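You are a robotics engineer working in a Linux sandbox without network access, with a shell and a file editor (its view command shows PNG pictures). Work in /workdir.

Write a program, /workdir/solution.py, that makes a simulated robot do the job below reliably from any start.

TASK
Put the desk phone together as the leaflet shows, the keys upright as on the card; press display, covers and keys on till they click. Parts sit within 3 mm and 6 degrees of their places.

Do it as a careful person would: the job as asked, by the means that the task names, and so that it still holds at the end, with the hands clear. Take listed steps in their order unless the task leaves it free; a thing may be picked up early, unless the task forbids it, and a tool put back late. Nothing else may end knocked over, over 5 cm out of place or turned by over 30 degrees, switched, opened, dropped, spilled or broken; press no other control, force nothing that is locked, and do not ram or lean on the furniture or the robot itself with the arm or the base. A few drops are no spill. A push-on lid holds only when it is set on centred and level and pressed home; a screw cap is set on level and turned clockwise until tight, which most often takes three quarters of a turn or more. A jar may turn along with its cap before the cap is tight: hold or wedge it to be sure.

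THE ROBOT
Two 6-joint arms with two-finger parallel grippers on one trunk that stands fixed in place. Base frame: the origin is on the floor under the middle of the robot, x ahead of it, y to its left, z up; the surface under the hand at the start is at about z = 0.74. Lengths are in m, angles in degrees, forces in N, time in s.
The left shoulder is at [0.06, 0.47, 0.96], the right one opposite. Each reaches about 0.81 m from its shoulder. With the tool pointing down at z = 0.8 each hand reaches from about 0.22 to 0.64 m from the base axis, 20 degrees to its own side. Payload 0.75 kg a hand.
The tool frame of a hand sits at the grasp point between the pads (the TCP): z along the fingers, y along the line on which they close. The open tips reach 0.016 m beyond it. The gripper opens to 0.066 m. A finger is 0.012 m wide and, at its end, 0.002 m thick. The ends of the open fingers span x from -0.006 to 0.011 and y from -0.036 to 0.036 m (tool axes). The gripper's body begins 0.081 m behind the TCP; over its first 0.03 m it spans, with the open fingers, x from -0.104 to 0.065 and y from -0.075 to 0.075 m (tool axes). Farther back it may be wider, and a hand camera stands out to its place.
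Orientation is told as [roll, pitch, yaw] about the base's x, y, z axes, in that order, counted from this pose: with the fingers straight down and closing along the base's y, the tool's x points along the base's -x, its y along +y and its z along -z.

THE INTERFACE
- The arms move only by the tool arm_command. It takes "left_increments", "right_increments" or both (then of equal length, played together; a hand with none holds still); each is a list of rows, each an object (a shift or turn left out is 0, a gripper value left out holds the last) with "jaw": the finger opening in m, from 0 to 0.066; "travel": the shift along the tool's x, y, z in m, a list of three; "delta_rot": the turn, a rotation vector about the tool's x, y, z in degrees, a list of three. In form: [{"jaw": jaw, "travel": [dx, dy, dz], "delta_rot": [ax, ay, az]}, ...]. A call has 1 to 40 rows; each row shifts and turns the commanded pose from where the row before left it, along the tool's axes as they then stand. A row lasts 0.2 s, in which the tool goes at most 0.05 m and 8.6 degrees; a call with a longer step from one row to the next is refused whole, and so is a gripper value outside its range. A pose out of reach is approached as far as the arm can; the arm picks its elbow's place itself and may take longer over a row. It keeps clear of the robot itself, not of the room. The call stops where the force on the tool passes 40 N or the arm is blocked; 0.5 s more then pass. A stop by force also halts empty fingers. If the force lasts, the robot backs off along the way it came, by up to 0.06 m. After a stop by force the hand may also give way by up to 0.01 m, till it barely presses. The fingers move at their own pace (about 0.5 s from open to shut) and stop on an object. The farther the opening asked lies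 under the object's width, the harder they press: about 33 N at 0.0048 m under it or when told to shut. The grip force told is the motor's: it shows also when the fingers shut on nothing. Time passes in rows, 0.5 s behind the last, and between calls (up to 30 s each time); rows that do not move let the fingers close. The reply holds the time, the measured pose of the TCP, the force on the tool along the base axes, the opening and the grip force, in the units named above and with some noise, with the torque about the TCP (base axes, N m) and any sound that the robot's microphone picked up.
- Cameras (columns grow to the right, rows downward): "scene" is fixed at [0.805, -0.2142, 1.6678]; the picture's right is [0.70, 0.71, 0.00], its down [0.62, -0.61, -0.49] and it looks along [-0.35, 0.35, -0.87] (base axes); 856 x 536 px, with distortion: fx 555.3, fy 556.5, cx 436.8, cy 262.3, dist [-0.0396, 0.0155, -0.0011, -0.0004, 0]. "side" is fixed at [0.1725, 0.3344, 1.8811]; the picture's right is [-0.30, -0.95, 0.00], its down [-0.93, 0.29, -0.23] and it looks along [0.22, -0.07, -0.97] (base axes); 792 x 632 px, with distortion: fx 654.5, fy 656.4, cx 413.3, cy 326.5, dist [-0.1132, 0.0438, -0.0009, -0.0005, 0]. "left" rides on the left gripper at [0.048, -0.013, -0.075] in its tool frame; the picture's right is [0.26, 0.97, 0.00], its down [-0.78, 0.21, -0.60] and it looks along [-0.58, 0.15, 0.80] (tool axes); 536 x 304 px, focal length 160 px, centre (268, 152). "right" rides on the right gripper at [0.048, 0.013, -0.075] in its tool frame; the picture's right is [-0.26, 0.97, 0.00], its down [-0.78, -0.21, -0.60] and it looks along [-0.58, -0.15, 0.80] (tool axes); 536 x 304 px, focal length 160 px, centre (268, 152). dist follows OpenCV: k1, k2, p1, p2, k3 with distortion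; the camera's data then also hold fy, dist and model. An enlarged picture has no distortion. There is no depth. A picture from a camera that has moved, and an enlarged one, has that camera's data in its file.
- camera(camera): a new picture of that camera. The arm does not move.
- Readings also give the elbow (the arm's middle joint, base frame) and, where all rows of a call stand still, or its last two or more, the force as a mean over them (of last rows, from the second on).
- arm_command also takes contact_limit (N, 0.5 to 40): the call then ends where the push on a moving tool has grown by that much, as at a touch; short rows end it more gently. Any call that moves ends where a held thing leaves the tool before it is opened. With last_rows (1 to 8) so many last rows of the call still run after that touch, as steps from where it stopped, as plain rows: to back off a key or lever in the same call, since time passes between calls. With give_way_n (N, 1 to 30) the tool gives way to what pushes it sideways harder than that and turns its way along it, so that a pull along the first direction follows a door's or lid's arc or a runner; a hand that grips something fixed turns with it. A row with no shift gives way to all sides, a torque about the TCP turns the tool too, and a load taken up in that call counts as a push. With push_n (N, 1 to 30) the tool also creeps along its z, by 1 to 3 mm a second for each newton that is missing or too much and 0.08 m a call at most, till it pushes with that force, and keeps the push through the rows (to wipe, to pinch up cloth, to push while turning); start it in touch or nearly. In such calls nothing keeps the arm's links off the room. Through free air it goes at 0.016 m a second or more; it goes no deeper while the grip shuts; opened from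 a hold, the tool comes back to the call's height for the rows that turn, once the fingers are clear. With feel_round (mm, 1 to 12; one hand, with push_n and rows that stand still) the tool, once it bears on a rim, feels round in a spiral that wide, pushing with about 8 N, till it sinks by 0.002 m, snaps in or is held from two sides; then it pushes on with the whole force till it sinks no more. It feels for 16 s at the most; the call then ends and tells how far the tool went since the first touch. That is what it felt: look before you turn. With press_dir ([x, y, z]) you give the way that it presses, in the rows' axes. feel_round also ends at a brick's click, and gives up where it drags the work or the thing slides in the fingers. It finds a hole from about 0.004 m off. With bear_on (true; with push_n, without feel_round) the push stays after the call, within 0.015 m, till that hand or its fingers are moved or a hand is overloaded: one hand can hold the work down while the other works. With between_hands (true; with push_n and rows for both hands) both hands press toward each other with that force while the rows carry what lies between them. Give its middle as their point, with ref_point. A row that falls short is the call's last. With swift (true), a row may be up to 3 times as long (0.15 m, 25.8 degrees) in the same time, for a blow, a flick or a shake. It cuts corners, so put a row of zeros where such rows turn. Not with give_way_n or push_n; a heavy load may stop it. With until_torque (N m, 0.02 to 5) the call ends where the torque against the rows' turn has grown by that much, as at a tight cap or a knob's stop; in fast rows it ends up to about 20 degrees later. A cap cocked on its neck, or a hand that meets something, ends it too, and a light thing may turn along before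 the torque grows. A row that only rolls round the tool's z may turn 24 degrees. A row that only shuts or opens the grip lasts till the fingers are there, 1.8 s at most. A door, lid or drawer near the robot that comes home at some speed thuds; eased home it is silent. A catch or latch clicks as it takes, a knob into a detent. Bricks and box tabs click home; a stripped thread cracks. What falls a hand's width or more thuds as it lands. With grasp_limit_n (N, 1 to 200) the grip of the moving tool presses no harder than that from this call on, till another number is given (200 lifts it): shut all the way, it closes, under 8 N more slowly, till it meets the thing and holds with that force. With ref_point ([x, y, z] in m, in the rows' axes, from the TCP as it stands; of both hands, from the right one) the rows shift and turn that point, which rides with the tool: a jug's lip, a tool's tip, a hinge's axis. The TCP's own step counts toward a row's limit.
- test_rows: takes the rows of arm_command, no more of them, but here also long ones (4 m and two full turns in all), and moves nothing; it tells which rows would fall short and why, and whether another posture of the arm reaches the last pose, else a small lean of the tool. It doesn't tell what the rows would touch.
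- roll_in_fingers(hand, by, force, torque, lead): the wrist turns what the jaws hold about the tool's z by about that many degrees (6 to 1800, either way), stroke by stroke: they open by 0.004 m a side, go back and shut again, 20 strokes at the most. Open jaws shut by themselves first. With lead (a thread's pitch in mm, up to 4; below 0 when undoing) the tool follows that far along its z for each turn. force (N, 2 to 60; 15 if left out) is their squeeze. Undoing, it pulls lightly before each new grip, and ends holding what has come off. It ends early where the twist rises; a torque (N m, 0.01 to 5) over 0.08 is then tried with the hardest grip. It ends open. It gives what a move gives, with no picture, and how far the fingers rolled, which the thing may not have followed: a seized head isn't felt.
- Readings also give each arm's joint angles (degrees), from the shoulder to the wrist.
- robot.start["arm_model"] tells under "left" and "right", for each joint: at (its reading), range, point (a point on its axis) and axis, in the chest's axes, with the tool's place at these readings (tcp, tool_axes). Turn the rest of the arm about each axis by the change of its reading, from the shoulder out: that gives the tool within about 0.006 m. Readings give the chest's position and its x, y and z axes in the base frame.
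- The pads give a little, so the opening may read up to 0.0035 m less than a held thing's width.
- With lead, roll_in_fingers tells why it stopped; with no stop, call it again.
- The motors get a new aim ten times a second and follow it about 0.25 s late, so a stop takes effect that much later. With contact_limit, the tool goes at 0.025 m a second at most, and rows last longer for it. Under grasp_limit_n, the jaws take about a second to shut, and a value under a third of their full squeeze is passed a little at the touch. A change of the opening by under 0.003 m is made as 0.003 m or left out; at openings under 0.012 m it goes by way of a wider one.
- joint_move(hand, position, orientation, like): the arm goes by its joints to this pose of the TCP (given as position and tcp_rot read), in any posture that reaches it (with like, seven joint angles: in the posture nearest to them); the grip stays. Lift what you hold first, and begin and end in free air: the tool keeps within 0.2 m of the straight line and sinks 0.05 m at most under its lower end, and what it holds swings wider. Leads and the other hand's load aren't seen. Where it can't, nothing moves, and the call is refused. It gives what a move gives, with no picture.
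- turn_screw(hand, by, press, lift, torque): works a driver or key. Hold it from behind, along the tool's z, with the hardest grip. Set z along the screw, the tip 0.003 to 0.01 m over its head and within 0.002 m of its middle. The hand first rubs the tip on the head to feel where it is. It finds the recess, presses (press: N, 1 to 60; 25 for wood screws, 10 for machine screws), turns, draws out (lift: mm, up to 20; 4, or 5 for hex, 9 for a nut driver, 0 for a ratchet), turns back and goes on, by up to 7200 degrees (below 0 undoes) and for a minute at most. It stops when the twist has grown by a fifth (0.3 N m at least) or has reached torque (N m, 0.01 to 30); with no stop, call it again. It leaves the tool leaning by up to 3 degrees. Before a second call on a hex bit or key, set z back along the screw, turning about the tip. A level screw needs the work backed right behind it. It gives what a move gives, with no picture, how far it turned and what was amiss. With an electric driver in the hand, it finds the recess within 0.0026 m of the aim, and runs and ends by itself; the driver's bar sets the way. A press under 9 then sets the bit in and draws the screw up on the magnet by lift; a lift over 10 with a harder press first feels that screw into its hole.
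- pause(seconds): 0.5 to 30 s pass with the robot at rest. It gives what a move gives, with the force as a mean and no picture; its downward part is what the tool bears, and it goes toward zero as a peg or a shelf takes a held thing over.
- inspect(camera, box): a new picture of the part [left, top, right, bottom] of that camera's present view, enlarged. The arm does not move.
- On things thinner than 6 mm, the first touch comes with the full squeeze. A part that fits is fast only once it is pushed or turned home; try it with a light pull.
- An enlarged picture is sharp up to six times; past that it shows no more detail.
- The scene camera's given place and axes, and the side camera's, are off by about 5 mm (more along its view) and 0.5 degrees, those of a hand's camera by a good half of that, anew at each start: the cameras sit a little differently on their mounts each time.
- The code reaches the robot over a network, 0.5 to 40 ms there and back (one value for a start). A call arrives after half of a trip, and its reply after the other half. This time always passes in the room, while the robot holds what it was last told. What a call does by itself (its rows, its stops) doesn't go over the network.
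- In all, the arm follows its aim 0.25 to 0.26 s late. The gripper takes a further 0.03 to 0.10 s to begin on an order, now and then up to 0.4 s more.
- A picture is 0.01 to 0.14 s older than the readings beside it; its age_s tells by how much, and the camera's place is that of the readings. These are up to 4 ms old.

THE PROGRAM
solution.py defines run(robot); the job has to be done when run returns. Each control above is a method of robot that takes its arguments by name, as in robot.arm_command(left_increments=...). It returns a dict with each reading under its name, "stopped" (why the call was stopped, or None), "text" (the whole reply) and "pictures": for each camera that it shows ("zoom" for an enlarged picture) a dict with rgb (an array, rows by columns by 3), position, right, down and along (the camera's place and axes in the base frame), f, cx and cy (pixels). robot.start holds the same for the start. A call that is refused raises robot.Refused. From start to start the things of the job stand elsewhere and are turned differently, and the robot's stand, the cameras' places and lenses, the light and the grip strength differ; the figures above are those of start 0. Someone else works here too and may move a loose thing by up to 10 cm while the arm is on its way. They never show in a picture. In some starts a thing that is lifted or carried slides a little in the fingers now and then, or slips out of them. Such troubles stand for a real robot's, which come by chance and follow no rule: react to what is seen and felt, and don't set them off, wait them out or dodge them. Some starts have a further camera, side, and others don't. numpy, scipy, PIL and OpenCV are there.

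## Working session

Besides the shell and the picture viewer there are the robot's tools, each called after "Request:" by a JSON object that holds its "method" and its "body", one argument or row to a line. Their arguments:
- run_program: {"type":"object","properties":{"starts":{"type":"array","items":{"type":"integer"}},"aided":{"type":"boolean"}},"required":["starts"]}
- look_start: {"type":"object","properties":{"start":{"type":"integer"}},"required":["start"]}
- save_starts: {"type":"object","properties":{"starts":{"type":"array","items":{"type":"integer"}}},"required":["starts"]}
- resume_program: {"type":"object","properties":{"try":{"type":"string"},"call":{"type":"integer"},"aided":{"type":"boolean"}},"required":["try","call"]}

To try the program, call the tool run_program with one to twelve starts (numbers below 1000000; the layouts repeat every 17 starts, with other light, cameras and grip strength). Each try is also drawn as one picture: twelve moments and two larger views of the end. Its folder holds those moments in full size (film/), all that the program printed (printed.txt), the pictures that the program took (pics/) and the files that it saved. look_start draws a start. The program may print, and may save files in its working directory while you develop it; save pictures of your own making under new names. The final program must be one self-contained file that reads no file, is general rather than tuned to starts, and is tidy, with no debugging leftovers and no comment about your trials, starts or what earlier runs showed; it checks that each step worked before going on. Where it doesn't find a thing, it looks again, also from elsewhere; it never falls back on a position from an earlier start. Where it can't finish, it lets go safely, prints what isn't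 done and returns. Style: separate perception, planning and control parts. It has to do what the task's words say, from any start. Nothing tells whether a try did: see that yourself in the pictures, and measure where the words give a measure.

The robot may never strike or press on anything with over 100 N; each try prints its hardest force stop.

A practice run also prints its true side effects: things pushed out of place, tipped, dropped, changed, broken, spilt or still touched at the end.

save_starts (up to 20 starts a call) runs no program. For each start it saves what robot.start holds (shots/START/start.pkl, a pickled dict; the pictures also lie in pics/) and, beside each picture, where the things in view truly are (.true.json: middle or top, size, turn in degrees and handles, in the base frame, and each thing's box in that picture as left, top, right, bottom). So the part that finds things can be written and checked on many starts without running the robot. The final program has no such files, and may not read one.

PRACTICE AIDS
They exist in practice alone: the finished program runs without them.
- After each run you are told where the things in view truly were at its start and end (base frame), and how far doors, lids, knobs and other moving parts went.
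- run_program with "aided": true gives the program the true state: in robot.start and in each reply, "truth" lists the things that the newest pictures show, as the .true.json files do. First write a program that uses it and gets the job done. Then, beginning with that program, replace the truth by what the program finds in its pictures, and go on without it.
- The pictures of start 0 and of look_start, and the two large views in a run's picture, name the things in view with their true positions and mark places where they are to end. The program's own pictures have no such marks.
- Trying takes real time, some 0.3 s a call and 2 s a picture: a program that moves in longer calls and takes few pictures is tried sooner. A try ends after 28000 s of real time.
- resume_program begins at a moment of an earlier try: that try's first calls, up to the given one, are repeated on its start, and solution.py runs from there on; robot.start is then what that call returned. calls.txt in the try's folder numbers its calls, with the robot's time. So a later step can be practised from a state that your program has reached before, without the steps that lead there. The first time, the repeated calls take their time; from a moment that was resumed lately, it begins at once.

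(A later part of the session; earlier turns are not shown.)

View /workdir/view/leaf.jpg

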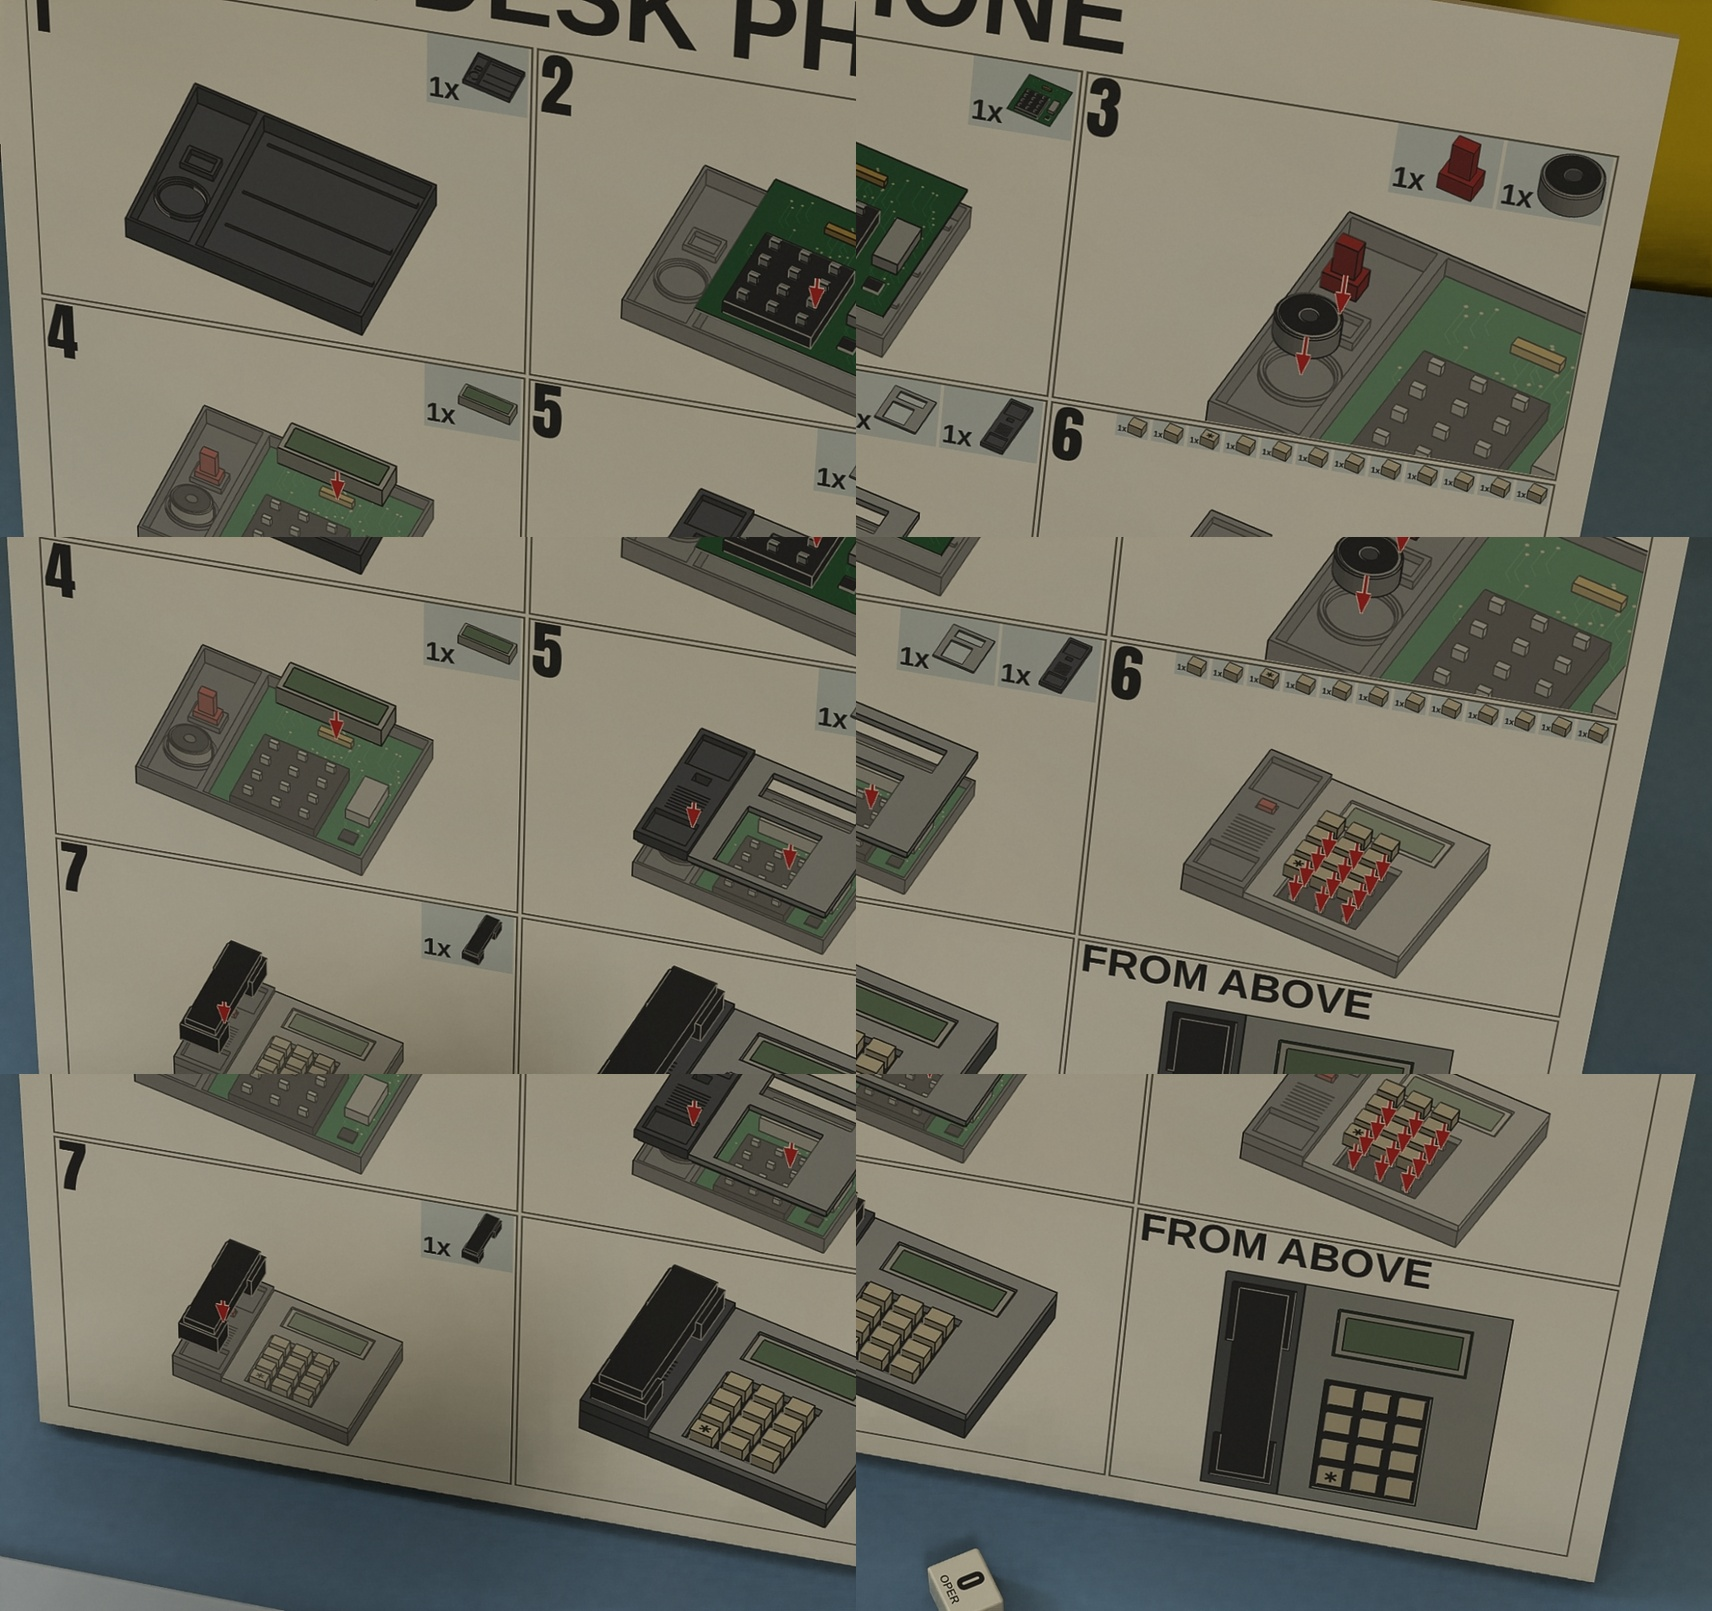

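```bash
cd /workdir; cat > dev/basic.py <<'EOF'
import numpy as np, cv2, time, pickle
from scipy.spatial.transform import Rotation as Rot
R0=np.diag([-1.,1,-1])
def rpy2R(rpy): return Rot.from_euler('xyz',rpy,degrees=True).as_matrix()@R0
def R2rpy(R): return Rot.from_matrix(R@R0).as_euler('xyz',degrees=True)
class Log:
    def __init__(s,robot): s.r=robot; s.log=[]; s.last=dict(robot.start)
    def __getattr__(s,n):
        def f(**k):
            t=time.time()
            out=getattr(s.r,n)(**k)
            s.log.append((n,k,{a:b for a,b in out.items() if a!='pictures'},{c:{a:b for a,b in p.items() if a!='rgb'} for c,p in out.get('pictures',{}).items()},time.time()-t))
            if 'left_position' in out: s.last=out
            return out
        return f
    def save(s,name='log.pkl'): pickle.dump(s.log,open(name,'wb'))
class Arm:
    def __init__(s,rb,side):
        s.rb=rb; s.side=side
        s.p,s.R=s.read()
    def read(s):
        return np.array(s.rb.last[s.side+'_position']), rpy2R(s.rb.last[s.side+'_tcp_rot'])
    def rows(s,p,R,step=0.03,rot=6,jaw=None,hold=0):
        p=np.array(p,float)
        rv=Rot.from_matrix(s.R.T@R).as_rotvec(degrees=True)
        n=int(max(1,np.ceil(np.linalg.norm(p-s.p)/step),np.ceil(np.linalg.norm(rv)/rot)))
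        rows=[];d=(p-s.p)/n
        for i in range(n):
            rows.append({'travel':(s.R.T@d).tolist(),'delta_rot':(rv/n).tolist()})
            s.R=s.R@Rot.from_rotvec(rv/n,degrees=True).as_matrix()
        s.p=p
        if jaw is not None: rows[0]['jaw']=jaw
        rows+=[{'travel':[0,0,0]}]*hold
        return rows
    def go(s,p,rpy=None,step=0.03,rot=6,jaw=None,hold=0,**k):
        R=s.R if rpy is None else rpy2R(rpy)
        rows=s.rows(p,R,step,rot,jaw,hold)
        for i in range(0,len(rows),40):
            out=s.rb.arm_command(**{s.side+'_increments':rows[i:i+40]},**k)
        return out
    def show(s,tag=''):
        p,R=s.read(); L=s.rb.last
        print(tag,'t',L['time_s'],'cmd',np.round(s.p*1000,1),'err',np.round((p-s.p)*1000,1),'rerr',np.round(Rot.from_matrix(R@s.R.T).as_rotvec(degrees=True),2),'F',L[s.side+'_contact_force'],'q',L[s.side+'_joint angles'],'gap',L[s.side+'_finger_gap'],L['stopped'])
EOF
cat > solution.py <<'EOF'
import sys; sys.path.insert(0,'/workdir/dev')
from basic import *
def run(robot):
    rb=Log(robot); L=Arm(rb,'left'); R=Arm(rb,'right')
    out=L.go([0.45,0.3,0.87],[0,0,0]); L.show('go'); print(out['text']); print(list(out), list(out['pictures']))
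    out=rb.pause(seconds=1); L.show('pause'); print(out['text'])
    L.go(L.p); L.show('zero')
    L.go(L.p); L.show('zero')
    for ax in range(3):
        for sg in [1]*8+[-1]*12+[1]*4:
            d=np.zeros(3); d[ax]=0.001*sg
            L.go(L.p+d); L.show('ax%d'%ax)
    print([round(l[-1],2) for l in rb.log])
    rb.save()
EOF
```

```text
(no output)
```

Request:
{"method": "run_program", "body": {
  "starts": [13]
}}

```text
start 13: the program ran to its end; ended at 57 s after 76 calls; force stops 0; side effects: none; picture: runs/003_start13/film.png
truly, at the start (base frame, m): phone tub middle [0.51, 0.315, 0.752], turned -88.0 degrees; circuit board middle [0.401, 0.529, 0.751], turned -85.0 degrees; phone speaker middle [0.344, 0.343, 0.748], turned 102.0 degrees; hook plunger middle [0.644, 0.43, 0.757], turned -80.0 degrees; spare handset middle [0.545, -0.104, 0.758], turned -36.0 degrees; phone display middle [0.407, -0.019, 0.75], turned -47.0 degrees; cradle cover middle [0.388, 0.717, 0.749], turned -136.0 degrees; keypad cover middle [0.597, 0.566, 0.746], turned -4.0 degrees; eight keycap middle [0.492, 0.174, 0.747], turned -92.0 degrees; star keycap middle [0.376, 0.124, 0.747], turned -164.0 degrees; three keycap middle [0.616, 0.157, 0.747], turned 0.0 degrees; five keycap middle [0.364, 0.262, 0.747], turned -122.0 degrees; pound keycap middle [0.525, 0.026, 0.747], turned 109.0 degrees; one keycap middle [0.571, 0.095, 0.747], turned 114.0 degrees; seven keycap middle [0.308, 0.108, 0.747], turned -59.0 degrees; zero keycap middle [0.67, 0.356, 0.747], turned -148.0 degrees
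truly, at the end (base frame, m): phone tub middle [0.51, 0.315, 0.752], turned -88.0 degrees; circuit board middle [0.401, 0.529, 0.751], turned -85.0 degrees; phone speaker middle [0.344, 0.343, 0.748], turned 102.0 degrees; hook plunger middle [0.644, 0.43, 0.757], turned -80.0 degrees; spare handset middle [0.545, -0.104, 0.758], turned -36.0 degrees; phone display middle [0.407, -0.019, 0.75], turned -47.0 degrees; cradle cover middle [0.388, 0.717, 0.749], turned -136.0 degrees; keypad cover middle [0.597, 0.566, 0.746], turned -4.0 degrees; eight keycap middle [0.492, 0.174, 0.747], turned -92.0 degrees; star keycap middle [0.376, 0.124, 0.747], turned -164.0 degrees; three keycap middle [0.616, 0.157, 0.747], turned 0.0 degrees; five keycap middle [0.364, 0.262, 0.747], turned -122.0 degrees; pound keycap middle [0.525, 0.026, 0.747], turned 109.0 degrees; one keycap middle [0.571, 0.095, 0.747], turned 114.0 degrees; seven keycap middle [0.308, 0.108, 0.747], turned -59.0 degrees; zero keycap middle [0.67, 0.356, 0.747], turned -148.0 degrees
  1.   0.09] F [1.5, -0.1, -0.8] q [23.7, 21.8, 0.0, 98.0, -0.2, 61.4, 23.9] gap 0.066 None
ax2 t 48.5 cmd [450. 300. 874.] err [-2.5  0.1 -6.4] rerr [0.6 0.9 0.1] F [1.9, -0.7, -0.6] q [23.7, 21.8, 0.0, 98.0, -0.2, 61.4, 23.9] gap 0.066 None
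ax2 t 49.2 cmd [450. 300. 873.] err [-2.1  0.3 -5. ] rerr [0.6 0.8 0.1] F [1.5, -0.9, -0.5] q [23.7, 21.7, 0.0, 98.0, -0.2, 61.2, 23.9] gap 0.066 None
ax2 t 49.9 cmd [450. 300. 872.] err [-1.7  0.2 -4. ] rerr [0.5 0.7 0.1] F [1.8, 0.0, 0.4] q [23.7, 21.7, 0.0, 98.0, -0.2, 61.1, 23.9] gap 0.066 None
ax2 t 50.6 cmd [450. 300. 871.] err [-1.2 -0.2 -3.1] rerr [0.5 0.5 0.1] F [1.8, -0.9, -0.1] q [23.7, 21.7, 0.0, 98.0, -0.2, 60.9, 23.8] gap 0.066 None
ax2 t 51.4 cmd [450. 300. 870.] err [-0.9 -0.3 -2.1] rerr [0.4 0.4 0.1] F [1.4, -0.4, 0.6] q [23.7, 21.7, 0.0, 98.0, -0.2, 60.8, 23.8] gap 0.066 None
ax2 t 52.1 cmd [450. 300. 869.] err [-0.7 -0.5 -1.1] rerr [0.4 0.3 0.1] F [0.5, -0.8, 1.2] q [23.7, 21.7, 0.0, 98.1, -0.2, 60.7, 23.8] gap 0.066 None
ax2 t 52.8 cmd [450. 300. 868.] err [ 0.2 -0.7 -0.1] rerr [0.3 0.1 0.1] F [2.6, -2.5, 1.2] q [23.7, 21.7, 0.0, 98.1, -0.2, 60.5, 23.8] gap 0.066 None
ax2 t 53.6 cmd [450. 300. 867.] err [ 0.5 -0.7  0.8] rerr [0.2 0.  0.1] F [2.2, -0.7, 0.7] q [23.7, 21.7, 0.0, 98.1, -0.2, 60.4, 23.8] gap 0.066 None
ax2 t 54.3 cmd [450. 300. 866.] err [ 0.6 -1.   1.2] rerr [ 0.2 -0.1  0.1] F [2.5, -0.4, 1.8] q [23.7, 21.7, 0.0, 98.2, -0.2, 60.1, 23.8] gap 0.066 None
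ax2 t 55.0 cmd [450. 300. 867.] err [ 0.5 -0.9  0.1] rerr [ 0.2 -0.1  0.1] F [1.8, 0.0, 0.8] q [23.7, 21.7, 0.0, 98.2, -0.2, 60.1, 23.8] gap 0.066 None
ax2 t 55.8 cmd [450. 300. 868.] err [ 0.4 -0.9 -1. ] rerr [ 0.2 -0.1  0.1] F [0.4, 0.2, -0.6] q [23.7, 21.7, 0.0, 98.2, -0.2, 60.1, 23.8] gap 0.066 None
ax2 t 56.5 cmd [450. 300. 869.] err [ 0.3 -0.8 -2. ] rerr [ 0.2 -0.1  0.1] F [0.6, -0.3, -0.1] q [23.7, 21.7, 0.0, 98.2, -0.2, 60.1, 23.8] gap 0.066 None
ax2 t 57.2 cmd [450. 300. 870.] err [-0.4 -0.4 -3. ] rerr [0.3 0.1 0.1] F [-0.2, -0.5, -0.8] q [23.7, 21.7, 0.0, 98.2, -0.2, 60.3, 23.8] gap 0.066 None
[1.65, 1.08, 0.61, 0.65, 0.54, 1.4, 0.62, 0.57, 0.61, 0.63, 0.59, 0.6, 1.31, 0.72, 0.68, 0.7, 0.71, 0.63, 0.5, 1.24, 0.54, 0.53, 0.47, 0.5, 0.58, 0.64, 1.26, 0.59, 0.53, 0.63, 0.6, 0.6, 0.6, 1.29, 0.61, 0.63, 0.63, 0.64, 0.61, 0.48, 1.28, 0.59, 0.57, 0.56, 0.57, 0.62, 0.62, 1.28, 0.59, 0.6, 0.59, 0.61, 0.62, 0.63, 1.34, 0.68, 0.68, 0.7, 0.65, 0.6, 0.5, 1.19, 0.48, 0.6, 0.58, 0.6, 0.61, 0.6, 1.31, 0.59, 0.59, 0.58, 0.58, 0.61, 0.61, 1.34]
```

```bash
cd /workdir/runs/003_start13; head -c 9000 printed.txt | cut -c1-400 | sed 's/ gap 0.06[0-9]* None//'
```

```text
go t 1.6 cmd [450. 300. 870.] err [-3.7  2.8  3.3] rerr [ 0.3  0.5 -0.1] F [-3.8, 3.1, -0.1] q [23.5, 20.6, 0.0, 98.7, -0.1, 61.3, 23.3]
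time_s: 1.6
left_position: [0.4463, 0.3028, 0.8733]
left_tcp_rot: [0.3, 0.5, -0.1]
left_contact_force: [-3.8, 3.1, -0.1]
left_torque: [0.03, 0.18, 0.03]
left_finger_gap: 0.066
left_finger_force: 0.0
left_joint angles: [23.5, 20.6, 0.0, 98.7, -0.1, 61.3, 23.3]
left_elbow: [0.208, 0.4061, 1.22]
right_position: [0.3512, -0.0429, 0.9815]
right_tcp_rot: [-0.6, 0.6, 0.1]
right_contact_force: [-2.5, -4.7, -1.5]
right_torque: [0.12, -0.03, -0.03]
right_finger_gap: 0.066
right_finger_force: 0.1
right_joint angles: [55.7, 34.8, 0.0, 53.6, 0.2, 92.5, 55.5]
right_elbow: [0.1839, -0.2881, 1.1729]
left joints allow a turn about the tool's z of: [190.0, -150.0]
chest position: [-0.0001, -0.0001, 0.9598]
chest axes: [[1.0, 0.0, 0.0], [0.0, 1.0, 0.0], [0.0, 0.0, 1.0]]
['stopped', 'text', 'time_s', 'left_position', 'left_tcp_rot', 'left_contact_force', 'left_torque', 'left_finger_gap', 'left_finger_force', 'left_joint angles', 'left_elbow', 'right_position', 'right_tcp_rot', 'right_contact_force', 'right_torque', 'right_finger_gap', 'right_finger_force', 'right_joint angles', 'right_elbow', "left joints allow a turn about the tool's z of", 'chest position', 'che
pause t 3.2 cmd [450. 300. 870.] err [-2.3  1.9  2.1] rerr [ 0.3  0.4 -0.1] F [-3.9, 2.1, 0.5] q [23.5, 21.0, 0.0, 98.4, -0.1, 61.2, 23.4]
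time_s: 3.2
left_position: [0.4477, 0.3019, 0.8721]
left_tcp_rot: [0.3, 0.4, -0.1]
left_contact_force: [-3.9, 2.1, 0.5]
left_mean force: [-4.48, 2.34, 0.52]
left_torque: [0.03, 0.15, 0.01]
left_finger_gap: 0.066
left_finger_force: 0.1
left_joint angles: [23.5, 21.0, 0.0, 98.4, -0.1, 61.2, 23.4]
left_elbow: [0.2099, 0.405, 1.2192]
right_position: [0.3512, -0.0428, 0.9816]
right_tcp_rot: [-0.6, 0.6, 0.1]
right_contact_force: [-2.3, -3.9, -2.7]
right_mean force: [-1.78, -3.34, -1.56]
right_torque: [0.1, -0.07, 0.0]
right_finger_gap: 0.066
right_finger_force: 0.2
right_joint angles: [55.7, 34.8, 0.0, 53.5, 0.2, 92.5, 55.5]
right_elbow: [0.1839, -0.2881, 1.1729]
chest position: [-0.0001, -0.0001, 0.9598]
chest axes: [[1.0, 0.0, 0.0], [0.0, 1.0, 0.0], [0.0, 0.0, 1.0]]
zero t 3.9 cmd [450. 300. 870.] err [-2.1  1.7  2.2] rerr [ 0.3  0.4 -0.1] F [-4.2, 2.6, 0.4] q [23.5, 21.0, 0.0, 98.4, -0.1, 61.2, 23.4]
zero t 4.6 cmd [450. 300. 870.] err [-1.9  1.6  2.3] rerr [ 0.3  0.4 -0.1] F [-4.5, 1.9, 0.2] q [23.5, 21.0, 0.0, 98.3, -0.1, 61.1, 23.4]
ax0 t 5.3 cmd [451. 300. 870.] err [-1.9  1.   2.2] rerr [ 0.2  0.3 -0.1] F [-5.3, 2.1, -0.6] q [23.5, 21.1, 0.0, 98.1, -0.1, 61.1, 23.4]
ax0 t 6.1 cmd [452. 300. 870.] err [-1.9  0.6  2.3] rerr [ 0.2  0.2 -0.1] F [-4.8, 1.9, -0.5] q [23.5, 21.2, 0.0, 97.9, -0.1, 61.1, 23.4]
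ax0 t 6.8 cmd [453. 300. 870.] err [-2.4  0.4  2.4] rerr [ 0.2  0.1 -0.1] F [-4.7, 2.3, -0.8] q [23.5, 21.3, 0.0, 97.8, -0.1, 61.2, 23.4]
ax0 t 7.5 cmd [454. 300. 870.] err [-1.8 -0.3  1.6] rerr [ 0.2  0.1 -0.1] F [-5.1, 1.5, -0.4] q [23.5, 21.6, 0.0, 97.4, -0.1, 61.2, 23.4]
ax0 t 8.3 cmd [455. 300. 870.] err [-1.6 -0.6  1.7] rerr [ 0.1 -0.  -0.1] F [-5.0, 2.7, -0.8] q [23.5, 21.8, 0.0, 97.1, -0.1, 61.2, 23.4]
ax0 t 9.0 cmd [456. 300. 870.] err [-1.9 -0.6  1.4] rerr [ 0.1 -0.  -0.1] F [-5.6, 2.2, 0.3] q [23.4, 21.9, 0.0, 97.0, -0.1, 61.3, 23.4]
ax0 t 9.7 cmd [457. 300. 870.] err [-2.3 -0.5  1.3] rerr [ 0.1  0.1 -0.1] F [-5.1, 1.3, -0.2] q [23.4, 22.0, 0.0, 96.8, -0.1, 61.3, 23.3]
ax0 t 10.5 cmd [458. 300. 870.] err [-2.2 -0.7  1. ] rerr [ 0.1 -0.   0. ] F [-6.6, 1.6, 0.4] q [23.4, 22.2, 0.0, 96.6, -0.1, 61.4, 23.3]
ax0 t 11.2 cmd [457. 300. 870.] err [-1.  -0.8  1.1] rerr [ 0.1 -0.   0. ] F [-6.0, 0.1, -0.3] q [23.4, 22.2, 0.0, 96.5, -0.1, 61.4, 23.3]
ax0 t 11.9 cmd [456. 300. 870.] err [ 0.2 -0.8  1.2] rerr [ 0.1 -0.   0. ] F [-3.3, 0.9, 1.2] q [23.4, 22.2, 0.0, 96.5, -0.1, 61.4, 23.3]
ax0 t 12.7 cmd [455. 300. 870.] err [ 1.2 -0.8  1.1] rerr [ 0.1 -0.   0. ] F [-1.3, 0.4, 1.1] q [23.4, 22.2, 0.0, 96.5, -0.1, 61.4, 23.3]
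ax0 t 13.4 cmd [454. 300. 870.] err [ 2.1 -0.7  1. ] rerr [ 0.1  0.1 -0. ] F [2.2, -1.3, 0.8] q [23.4, 22.3, 0.0, 96.5, -0.1, 61.4, 23.3]
ax0 t 14.1 cmd [453. 300. 870.] err [ 1.1  0.2 -1.4] rerr [ 0.3  0.3 -0.1] F [3.4, -0.2, 0.2] q [23.4, 22.3, 0.0, 97.0, -0.1, 61.2, 23.3]
ax0 t 14.9 cmd [452. 300. 870.] err [ 0.5  0.9 -2.7] rerr [ 0.4  0.5 -0.1] F [4.4, -2.5, -0.1] q [23.4, 22.2, 0.0, 97.3, -0.1, 61.0, 23.3]
ax0 t 15.6 cmd [451. 300. 870.] err [ 1.   0.9 -3.7] rerr [ 0.4  0.5 -0. ] F [4.7, -1.1, 0.2] q [23.4, 22.2, 0.0, 97.6, -0.2, 60.8, 23.4]
ax0 t 16.3 cmd [450. 300. 870.] err [ 0.7  1.  -4.8] rerr [ 0.4  0.6 -0. ] F [4.3, -2.4, 0.2] q [23.5, 22.2, 0.0, 97.8, -0.2, 60.7, 23.5]
ax0 t 17.1 cmd [449. 300. 870.] err [ 1.   1.2 -5.3] rerr [ 0.5  0.7 -0. ] F [4.0, -1.6, -0.2] q [23.5, 22.2, 0.0, 97.9, -0.2, 60.7, 23.5]
ax0 t 17.8 cmd [448. 300. 870.] err [ 0.2  1.7 -6.9] rerr [ 0.6  0.9 -0. ] F [4.6, -1.3, -0.1] q [23.5, 22.2, 0.0, 98.3, -0.2, 60.6, 23.5]
ax0 t 18.5 cmd [447. 300. 870.] err [ 0.1  1.4 -7.7] rerr [ 0.6   1.   -0.01] F [6.0, -2.4, -0.3] q [23.6, 22.2, 0.0, 98.5, -0.2, 60.5, 23.6]
ax0 t 19.2 cmd [446. 300. 870.] err [ 0.2  1.  -8.3] rerr [ 0.7   1.1  -0.01] F [6.0, -2.3, 0.5] q [23.7, 22.2, 0.0, 98.7, -0.2, 60.4, 23.7]
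ax0 t 20.0 cmd [447. 300. 870.] err [-0.9  1.1 -8.3] rerr [ 0.7   1.1  -0.01] F [4.2, -1.9, -1.1] q [23.7, 22.2, 0.0, 98.7, -0.2, 60.4, 23.7]
ax0 t 20.7 cmd [448. 300. 870.] err [-1.9  1.  -8.2] rerr [ 0.6   1.1  -0.01] F [1.6, -0.6, -1.8] q [23.7, 22.1, 0.0, 98.7, -0.2, 60.4, 23.7]
ax0 t 21.4 cmd [449. 300. 870.] err [-2.8  1.  -8.1] rerr [ 0.6   1.   -0.01] F [-0.5, 1.0, -2.0] q [23.7, 22.1, 0.0, 98.7, -0.2, 60.4, 23.7]
ax0 t 22.2 cmd [450. 300. 870.] err [-3.6  0.9 -7.9] rerr [ 0.6   1.   -0.01] F [-1.8, 1.4, -1.3] q [23.7, 22.1, 0.0, 98.7, -0.2, 60.4, 23.7]
ax1 t 22.9 cmd [450. 301. 870.] err [-3.6 -0.2 -7.6] rerr [ 0.6   1.   -0.01] F [-1.7, 1.0, -0.8] q [23.7, 22.1, 0.0, 98.7, -0.2, 60.4, 23.7]
ax1 t 23.6 cmd [450. 302. 870.] err [-3.2 -0.2 -7.3] rerr [ 0.6  0.9 -0. ] F [1.2, -0.2, -1.1] q [23.6, 22.1, 0.0, 98.6, -0.2, 60.4, 23.7]
ax1 t 24.4 cmd [450. 303. 870.] err [-2.6 -0.5 -7.2] rerr [ 0.6  0.9 -0. ] F [1.4, -0.3, -1.2] q [23.5, 22.1, 0.0, 98.6, -0.2, 60.4, 23.5]
ax1 t 25.1 cmd [450. 304. 870.] err [-2.  -0.6 -7.2] rerr [ 0.6  0.9 -0. ] F [1.2, -0.2, -0.9] q [23.3, 22.1, 0.0, 98.6, -0.2, 60.4, 23.4]
ax1 t 25.8 cmd [450. 305. 870.] err [-1.7 -0.8 -7.2] rerr [ 0.6  0.9 -0. ] F [2.8, -1.5, -0.8] q [23.2, 22.1, 0.0, 98.6, -0.2, 60.4, 23.3]
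ax1 t 26.6 cmd [450. 306. 870.] err [-1.1 -0.5 -7. ] rerr [ 0.6  0.9 -0. ] F [3.6, -2.1, -1.1] q [23.0, 22.0, 0.0, 98.6, -0.2, 60.4, 23.1]
ax1 t 27.3 cmd [450. 307. 870.] err [-1.2 -1.3 -7. ] rerr [ 0.6  0.9 -0. ] F [4.4, -1.7, -0.8] q [23.0, 22.0, 0.0, 98.7, -0.2, 60.4, 23.0]
ax1 t 28.0 cmd [450. 308. 870.] err [-1.1 -1.1 -7.2] rerr [ 0.6  0.9 -0. ] F [4.4, -2.9, -0.1] q [22.8, 22.0, 0.0, 98.7, -0.2, 60.4, 22.8]
ax1 t 28.7 cmd [450. 307. 870.] err [-1.1  0.2 -7.2] rerr [ 0.6  0.9 -0. ] F [3.8, -0.9, -1.1] q [22.8, 22.0, 0.0, 98.7, -0.2, 60.4, 22.8]
ax1 t 29.5 cmd [450. 306. 870.] err [-1.1  1.2 -7.1] rerr [ 0.6  0.9 -0. ] F [1.5, -0.6, -1.8] q [22.8, 22.0, 0.0, 98.7, -0.2, 60.4, 22.8]
ax1 t 30.2 cmd [450. 305. 870.] err [-1.2  2.  -7. ] rerr [ 0.6  0.9 -0. ] F [1.3, 0.2, -1.8] q [22.8, 22.0, 0.0, 98.7, -0.2, 60.4, 22.8]
ax1 t 30.9 cmd [450. 304. 870.] err [-1.6  1.5 -6.8] rerr [ 0.6  0.9 -0.1] F [0.6, -0.1, -0.9] q [23.0, 22.0, 0.0, 98.7, -0.2, 60.4, 23.0]
ax1 t 31.7 cmd [450. 303. 870.] err [-2.   1.7 -6.5] rerr [ 0.6  0.9 -0.1] F [-0.3, 0.4, -1.9] q [23.2, 22.0, 0.0, 98.7, -0.2, 60.4, 23.1]
ax1 t 32.4 cmd [450. 302. 870.] err [-1.9  2.5 -6.3] rerr [ 0.6  0.8 -0.1] F [0.2, 1.1, -2.3] q [23.2, 21.9, 0.0, 98.7, -0.2, 60.4, 23.1]
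ax1 t 33.1 cmd [450. 301. 870.] err [-2.2  2.5 -6.4] rerr [ 0.6  0.8 -0.1] F [-1.2, 0.0, -0.8] q [23.3, 21.9, 0.0, 98.7, -0.2, 60.4, 23.3]
ax1 t 33.9 cmd [450. 300. 870.] err [-2.3  2.7 -6. ] rerr [ 0.5  0.8 -0.1] F [-2.5, 2.1, -1.6] q [23.4, 21.9, 0.0, 98.6, -0.2, 60.4, 23.4]
ax1 t 34.6 cmd [450. 299. 870.] err [-2.2  2.7 -5.9] rerr [ 0.5  0.7 -0.1] F [-3.2, 1.2, -2.2] q [23.5, 21.9, 0.0, 98.6, -0.2, 60.4, 23.5]
ax1 t 35.3 cmd [450. 298. 870.] err [-2.6  2.3 -5.6] rerr [ 0.5  0.7 -0.1] F [-2.0, 0.5, -2.2] q [23.7, 21.9, 0
```

```bash
cd /workdir; cat >> dev/basic.py <<'EOF'
def proj(p,X):
    X=np.atleast_2d(X)-p['position']; z=X@p['along']; x=X@p['right']/z; y=X@p['down']/z
    if 'dist' in p:
        k1,k2,p1,p2,k3=p['dist']; r=x*x+y*y; s=1+k1*r+k2*r*r+k3*r**3
        x,y=x*s+2*p1*x*y+p2*(r+2*x*x), y*s+p1*(r+2*y*y)+2*p2*x*y
    return np.c_[p['f']*x+p['cx'],p.get('fy',p['f'])*y+p['cy']]
def corners(t):
    c=np.array([[a,b,d] for a in(-.5,.5) for b in(-.5,.5) for d in(-.5,.5)])*t['size']
    return Rot.from_euler('z',t['yaw'],degrees=True).apply(c)+t['centre']
EOF
cat > solution.py <<'EOF'
import sys; sys.path.insert(0,'/workdir/dev')
from basic import *
def run(robot):
    t0=time.time(); print('wall',t0)
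    rb=Log(robot); L=Arm(rb,'left'); R=Arm(rb,'right')
    tr=robot.start['truth']; print(type(tr), str(tr)[:300])
    th={t['name']:t for t in (tr['things'] if isinstance(tr,dict) else tr)}
    L.go([0.22,0.75,1.1],[0,0,0]); L.show(); R.go([0.25,-0.6,1.1],[0,0,0]); R.show()
    shots=[]
    for cam in('scene','side'):
        o=rb.camera(camera=cam); p=o['pictures'][cam]
        tr=o['truth']; th.update({t['name']:t for t in (tr['things'] if isinstance(tr,dict) else tr)})
        H,W=p['rgb'].shape[:2]
        for n,t in th.items():
            if 'keycap' in n and n not in('eight keycap','star keycap'): continue
            uv=proj(p,corners(t)); a=uv.min(0)-4; b=uv.max(0)+4
            box=[int(max(0,a[0])),int(max(0,a[1])),int(min(W,b[0])),int(min(H,b[1]))]
            try: z=rb.inspect(camera=cam,box=box)['pictures']['zoom']
            except robot.Refused as e: print(n,e); continue
            shots.append((cam,n,t,z))
    pickle.dump(shots,open('shots.pkl','wb'))
    print('wall end',time.time(), time.time()-t0)
EOF
```

```text
(no output)
```

Request:
{"method": "run_program", "body": {
  "starts": [13,2,15,8],
  "aided": true
}}

```text
start 13: the program ran to its end; ended at 10 s after 24 calls; force stops 0; side effects: none; picture: runs/004_start13/film.png
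truly, at the start (base frame, m): phone tub middle [0.51, 0.315, 0.752], turned -88.0 degrees; circuit board middle [0.401, 0.529, 0.751], turned -85.0 degrees; phone speaker middle [0.344, 0.343, 0.748], turned 102.0 degrees; hook plunger middle [0.644, 0.43, 0.757], turned -80.0 degrees; spare handset middle [0.545, -0.104, 0.758], turned -36.0 degrees; phone display middle [0.407, -0.019, 0.75], turned -47.0 degrees; cradle cover middle [0.388, 0.717, 0.749], turned -136.0 degrees; keypad cover middle [0.597, 0.566, 0.746], turned -4.0 degrees; eight keycap middle [0.492, 0.174, 0.747], turned -92.0 degrees; star keycap middle [0.376, 0.124, 0.747], turned -164.0 degrees; three keycap middle [0.616, 0.157, 0.747], turned 0.0 degrees; five keycap middle [0.364, 0.262, 0.747], turned -122.0 degrees; pound keycap middle [0.525, 0.026, 0.747], turned 109.0 degrees; one keycap middle [0.571, 0.095, 0.747], turned 114.0 degrees; seven keycap middle [0.308, 0.108, 0.747], turned -59.0 degrees; zero keycap middle [0.67, 0.356, 0.747], turned -148.0 degrees
truly, at the end (base frame, m): phone tub middle [0.51, 0.315, 0.752], turned -88.0 degrees; circuit board middle [0.401, 0.529, 0.751], turned -85.0 degrees; phone speaker middle [0.344, 0.343, 0.748], turned 102.0 degrees; hook plunger middle [0.644, 0.43, 0.757], turned -80.0 degrees; spare handset middle [0.545, -0.104, 0.758], turned -36.0 degrees; phone display middle [0.407, -0.019, 0.75], turned -47.0 degrees; cradle cover middle [0.388, 0.717, 0.749], turned -136.0 degrees; keypad cover middle [0.597, 0.566, 0.746], turned -4.0 degrees; eight keycap middle [0.492, 0.174, 0.747], turned -92.0 degrees; star keycap middle [0.376, 0.124, 0.747], turned -164.0 degrees; three keycap middle [0.616, 0.157, 0.747], turned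 0.0 degrees; five keycap middle [0.364, 0.262, 0.747], turned -122.0 degrees; pound keycap middle [0.525, 0.026, 0.747], turned 109.0 degrees; one keycap middle [0.571, 0.095, 0.747], turned 114.0 degrees; seven keycap middle [0.308, 0.108, 0.747], turned -59.0 degrees; zero keycap middle [0.67, 0.356, 0.747], turned -148.0 degrees
wall 1798159606.1108613
<class 'list'> [{'name': 'phone tub', 'centre': [0.51, 0.315, 0.752], 'size': [0.21, 0.18, 0.024], 'yaw': -88.0, 'tilt': 0, 'foot_top_z': [0.74, 0.764]}, {'name': 'circuit board', 'centre': [0.401, 0.529, 0.751], 'size': [0.145, 0.173, 0.023], 'yaw': -85.0, 'tilt': 0, 'foot_top_z': [0.74, 0.763]}, {'name': 'phone 
 t 3.8 cmd [ 220.  750. 1100.] err [-0.9 -2.8 -3.4] rerr [-0.6 -0.2 -0.1] F [-2.3, -3.3, -2.6] q [-60.4, -7.0, 0.0, 91.1, 0.4, 96.4, -60.5] gap 0.066 None
 t 8.3 cmd [ 250. -600. 1100.] err [-2.4  0.2 -4.9] rerr [ 1.2 -0.2  0. ] F [-1.2, 1.5, -2.4] q [-35.7, -24.1, 0.0, 107.1, 1.1, 97.5, -35.6] gap 0.066 None
wall end 1798159640.6168153 34.50595474243164

start 2: the program ran to its end; ended at 10 s after 24 calls; force stops 0; side effects: none; picture: runs/004_start2/film.png
truly, at the start (base frame, m): phone tub middle [0.501, 0.171, 0.752], turned -89.0 degrees; circuit board middle [0.374, 0.394, 0.751], turned -97.0 degrees; phone speaker middle [0.362, 0.522, 0.748], turned -126.0 degrees; hook plunger middle [0.611, -0.052, 0.757], turned 150.0 degrees; spare handset middle [0.627, -0.194, 0.758], turned -38.0 degrees; phone display middle [0.354, 0.061, 0.75], turned -92.0 degrees; cradle cover middle [0.499, 0.577, 0.749], turned -83.0 degrees; keypad cover middle [0.586, 0.388, 0.746], turned 0.0 degrees; eight keycap middle [0.39, -0.212, 0.747], turned -165.0 degrees; star keycap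 middle [0.4, 0.034, 0.747], turned -168.0 degrees; three keycap middle [0.31, -0.067, 0.747], turned -54.0 degrees; five keycap middle [0.401, -0.004, 0.747], turned 163.0 degrees; pound keycap middle [0.361, -0.05, 0.747], turned 125.0 degrees; one keycap middle [0.535, 0.009, 0.747], turned -95.0 degrees; seven keycap middle [0.569, -0.047, 0.747], turned 47.0 degrees; zero keycap middle [0.385, -0.103, 0.747], turned -88.0 degrees
truly, at the end (base frame, m): phone tub middle [0.501, 0.171, 0.752], turned -89.0 degrees; circuit board middle [0.374, 0.394, 0.751], turned -97.0 degrees; phone speaker middle [0.362, 0.522, 0.748], turned -126.0 degrees; hook plunger middle [0.611, -0.052, 0.757], turned 150.0 degrees; spare handset middle [0.627, -0.194, 0.758], turned -38.0 degrees; phone display middle [0.354, 0.061, 0.75], turned -92.0 degrees; cradle cover middle [0.499, 0.577, 0.749], turned -83.0 degrees; keypad cover middle [0.586, 0.388, 0.746], turned 0.0 degrees; eight keycap middle [0.39, -0.212, 0.747], turned -165.0 degrees; star keycap middle [0.4, 0.034, 0.747], turned -168.0 degrees; three keycap middle [0.31, -0.067, 0.747], turned -54.0 degrees; five keycap middle [0.401, -0.004, 0.747], turned 163.0 degrees; pound keycap middle [0.361, -0.05, 0.747], turned 125.0 degrees; one keycap middle [0.535, 0.009, 0.747], turned -95.0 degrees; seven keycap middle [0.569, -0.047, 0.747], turned 47.0 degrees; zero keycap middle [0.385, -0.103, 0.747], turned -88.0 degrees
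wall 1798159606.1924596
<class 'list'> [{'name': 'phone tub', 'centre': [0.501, 0.171, 0.752], 'size': [0.21, 0.18, 0.024], 'yaw': -89.0, 'tilt': 0, 'foot_top_z': [0.74, 0.764]}, {'name': 'circuit board', 'centre': [0.374, 0.394, 0.751], 'size': [0.145, 0.173, 0.023], 'yaw': -97.0, 'tilt': 0, 'foot_top_z': [0.74, 0.763]}, {'name': 'phone
 t 5.3 cmd [ 220.  750. 1100.] err [ 1.8 -1.4 -9.4] rerr [-1.4  -0.5   0.09] F [-2.3, -3.3, -3.6] q [-60.6, -6.2, 0.0, 91.4, 1.1, 95.9, -60.4] gap 0.0659 None
 t 8.8 cmd [ 250. -600. 1100.] err [-1.9  3.7 -3.1] rerr [1.1 0.  0. ] F [-2.7, 1.1, -4.4] q [-34.6, -24.2, 0.0, 106.8, 0.9, 98.1, -34.5] gap 0.0659 None
wall end 1798159644.7096386 38.51717972755432

start 15: the program ran to its end; ended at 10 s after 24 calls; force stops 0; side effects: none; picture: runs/004_start15/film.png
truly, at the start (base frame, m): phone tub middle [0.587, 0.164, 0.752], turned -168.0 degrees; circuit board middle [0.412, 0.391, 0.751], turned -88.0 degrees; phone speaker middle [0.412, -0.018, 0.748], turned -41.0 degrees; hook plunger middle [0.424, -0.154, 0.757], turned 111.0 degrees; spare handset middle [0.453, -0.297, 0.758], turned 139.0 degrees; phone display middle [0.322, 0.104, 0.75], turned -116.0 degrees; cradle cover middle [0.417, 0.595, 0.749], turned -80.0 degrees; keypad cover middle [0.596, 0.406, 0.746], turned -2.0 degrees; eight keycap middle [0.475, -0.174, 0.747], turned 105.0 degrees; star keycap middle [0.527, -0.082, 0.747], turned -44.0 degrees; three keycap middle [0.357, -0.119, 0.747], turned -66.0 degrees; five keycap middle [0.515, -0.163, 0.747], turned 85.0 degrees; pound keycap middle [0.553, -0.03, 0.747], turned -40.0 degrees; one keycap middle [0.402, 0.051, 0.747], turned -38.0 degrees; seven keycap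 middle [0.485, -0.057, 0.747], turned 152.0 degrees; zero keycap middle [0.464, -0.119, 0.747], turned 85.0 degrees
truly, at the end (base frame, m): phone tub middle [0.587, 0.164, 0.752], turned -168.0 degrees; circuit board middle [0.412, 0.391, 0.751], turned -88.0 degrees; phone speaker middle [0.412, -0.018, 0.748], turned -41.0 degrees; hook plunger middle [0.424, -0.154, 0.757], turned 111.0 degrees; spare handset middle [0.453, -0.297, 0.758], turned 139.0 degrees; phone display middle [0.322, 0.104, 0.75], turned -116.0 degrees; cradle cover middle [0.417, 0.595, 0.749], turned -80.0 degrees; keypad cover middle [0.596, 0.406, 0.746], turned -2.0 degrees; eight keycap middle [0.475, -0.174, 0.747], turned 105.0 degrees; star keycap middle [0.527, -0.082, 0.747], turned -44.0 degrees; three keycap middle [0.357, -0.119, 0.747], turned -66.0 degrees; five keycap middle [0.515, -0.163, 0.747], turned 85.0 degrees; pound keycap middle [0.553, -0.03, 0.747], turned -40.0 degrees; one keycap middle [0.402, 0.051, 0.747], turned -38.0 degrees; seven keycap middle [0.485, -0.057, 0.747], turned 152.0 degrees; zero keycap middle [0.464, -0.119, 0.747], turned 85.0 degrees
wall 1798159606.111908
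<class 'list'> [{'name': 'phone tub', 'centre': [0.587, 0.164, 0.752], 'size': [0.21, 0.18, 0.024], 'yaw': -168.0, 'tilt': 0, 'foot_top_z': [0.74, 0.764]}, {'name': 'circuit board', 'centre': [0.412, 0.391, 0.751], 'size': [0.145, 0.173, 0.023], 'yaw': -88.0, 'tilt': 0, 'foot_top_z': [0.74, 0.763]}, {'name': 'phon
 t 5.2 cmd [ 220.  750. 1100.] err [-1.4 -0.4 -8.3] rerr [-1.6  -0.4  -0.01] F [-2.4, -4.1, -3.2] q [-61.1, -6.2, 0.0, 91.1, 1.1, 96.3, -61.0] gap 0.066 None
 t 8.7 cmd [ 250. -600. 1100.] err [-4.   2.5 -3.3] rerr [ 1.1  0.2 -0. ] F [-2.5, 2.3, -3.4] q [-35.1, -24.2, 0.0, 106.9, 0.8, 98.2, -35.1] gap 0.066 None
wall end 1798159642.9076512 36.79574394226074

start 8: the program ran to its end; ended at 10 s after 24 calls; force stops 0; side effects: none; picture: runs/004_start8/film.png
truly, at the start (base frame, m): phone tub middle [0.502, 0.171, 0.752], turned -90.0 degrees; circuit board middle [0.393, 0.404, 0.751], turned -89.0 degrees; phone speaker middle [0.316, 0.284, 0.748], turned 6.0 degrees; hook plunger middle [0.682, 0.08, 0.757], turned 43.0 degrees; spare handset middle [0.434, -0.233, 0.758], turned -90.0 degrees; phone display middle [0.343, 0.097, 0.75], turned -96.0 degrees; cradle cover middle [0.434, 0.618, 0.749], turned 103.0 degrees; keypad cover middle [0.617, 0.414, 0.746], turned -171.0 degrees; eight keycap middle [0.307, 0.224, 0.747], turned -167.0 degrees; star keycap middle [0.289, 0.003, 0.747], turned 113.0 degrees; three keycap middle [0.668, 0.151, 0.747], turned 176.0 degrees; five keycap middle [0.559, -0.079, 0.747], turned -38.0 degrees; pound keycap middle [0.354, -0.091, 0.747], turned -65.0 degrees; one keycap middle [0.638, 0.06, 0.747], turned 36.0 degrees; seven keycap middle [0.395, -0.019, 0.747], turned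 -116.0 degrees; zero keycap middle [0.375, 0.218, 0.747], turned 90.0 degrees
truly, at the end (base frame, m): phone tub middle [0.502, 0.171, 0.752], turned -90.0 degrees; circuit board middle [0.393, 0.404, 0.751], turned -89.0 degrees; phone speaker middle [0.316, 0.284, 0.748], turned 6.0 degrees; hook plunger middle [0.682, 0.08, 0.757], turned 43.0 degrees; spare handset middle [0.434, -0.233, 0.758], turned -90.0 degrees; phone display middle [0.343, 0.097, 0.75], turned -96.0 degrees; cradle cover middle [0.434, 0.618, 0.749], turned 103.0 degrees; keypad cover middle [0.617, 0.414, 0.746], turned -171.0 degrees; eight keycap middle [0.307, 0.224, 0.747], turned -167.0 degrees; star keycap middle [0.289, 0.003, 0.747], turned 113.0 degrees; three keycap middle [0.668, 0.151, 0.747], turned 176.0 degrees; five keycap middle [0.559, -0.079, 0.747], turned -38.0 degrees; pound keycap middle [0.354, -0.091, 0.747], turned -65.0 degrees; one keycap middle [0.638, 0.06, 0.747], turned 36.0 degrees; seven keycap middle [0.395, -0.019, 0.747], turned -116.0 degrees; zero keycap middle [0.375, 0.218, 0.747], turned 90.0 degrees
wall 1798159607.1111333
<class 'list'> [{'name': 'phone tub', 'centre': [0.502, 0.171, 0.752], 'size': [0.21, 0.18, 0.024], 'yaw': -90.0, 'tilt': 0, 'foot_top_z': [0.74, 0.764]}, {'name': 'circuit board', 'centre': [0.393, 0.404, 0.751], 'size': [0.145, 0.173, 0.023], 'yaw': -89.0, 'tilt': 0, 'foot_top_z': [0.74, 0.763]}, {'name': 'phone
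 t 4.9 cmd [ 220.  750. 1100.] err [-2.5 -1.7 -7.3] rerr [-1.2 -0.2 -0.1] F [-2.4, -3.7, -4.0] q [-60.9, -6.6, 0.0, 91.4, 0.8, 96.3, -61.0] gap 0.066 None
 t 8.8 cmd [ 250. -600. 1100.] err [-2.9  1.2 -3.5] rerr [ 1.  -0.3  0.2] F [-2.4, 2.8, -2.6] q [-35.3, -24.3, 0.0, 107.0, 0.9, 97.7, -35.5] gap 0.066 None
wall end 1798159644.5008764 37.38974452018738
```

```bash
cd /workdir; cat > dev/mosaic.py <<'EOF'
import pickle, numpy as np, cv2, sys
S={s:pickle.load(open(f'runs/004_start{s}/shots.pkl','rb')) for s in (13,2,15,8)}
def get(s,cam,n):
    for c,nn,t,z in S[s]:
        if c==cam and nn==n: return z
def fit(im,w,h):
    im=(255*(im/255.)**0.7).astype(np.uint8)
    k=min(w/im.shape[1],h/im.shape[0]); im=cv2.resize(im,None,fx=k,fy=k,interpolation=cv2.INTER_AREA)
    o=np.zeros((h,w,3),np.uint8); o[:im.shape[0],:im.shape[1]]=im; return o
if __name__=='__main__':
  for n in ['phone tub','circuit board','cradle cover','keypad cover']:
    ims=[fit(get(s,c,n)['rgb'][:,:,::-1],800,560) for s,c in((13,'scene'),(2,'side'),(2,'scene'),(15,'scene'))]
    cv2.imwrite('view/'+n.replace(' ','_')+'.jpg',np.vstack([np.hstack(ims[:2]),np.hstack(ims[2:])]),[1,92])
  rows=[]
  for n in ['phone speaker','hook plunger','phone display','spare handset','eight keycap']:
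    rows.append(np.hstack([fit(get(s,c,n)['rgb'][:,:,::-1],440,290) for s,c in((13,'scene'),(8,'scene'),(2,'scene'),(15,'scene'))]))
  cv2.imwrite('view/small.jpg',np.vstack(rows),[1,92])
EOF
python3 dev/mosaic.py
```

```text
(no output)
```

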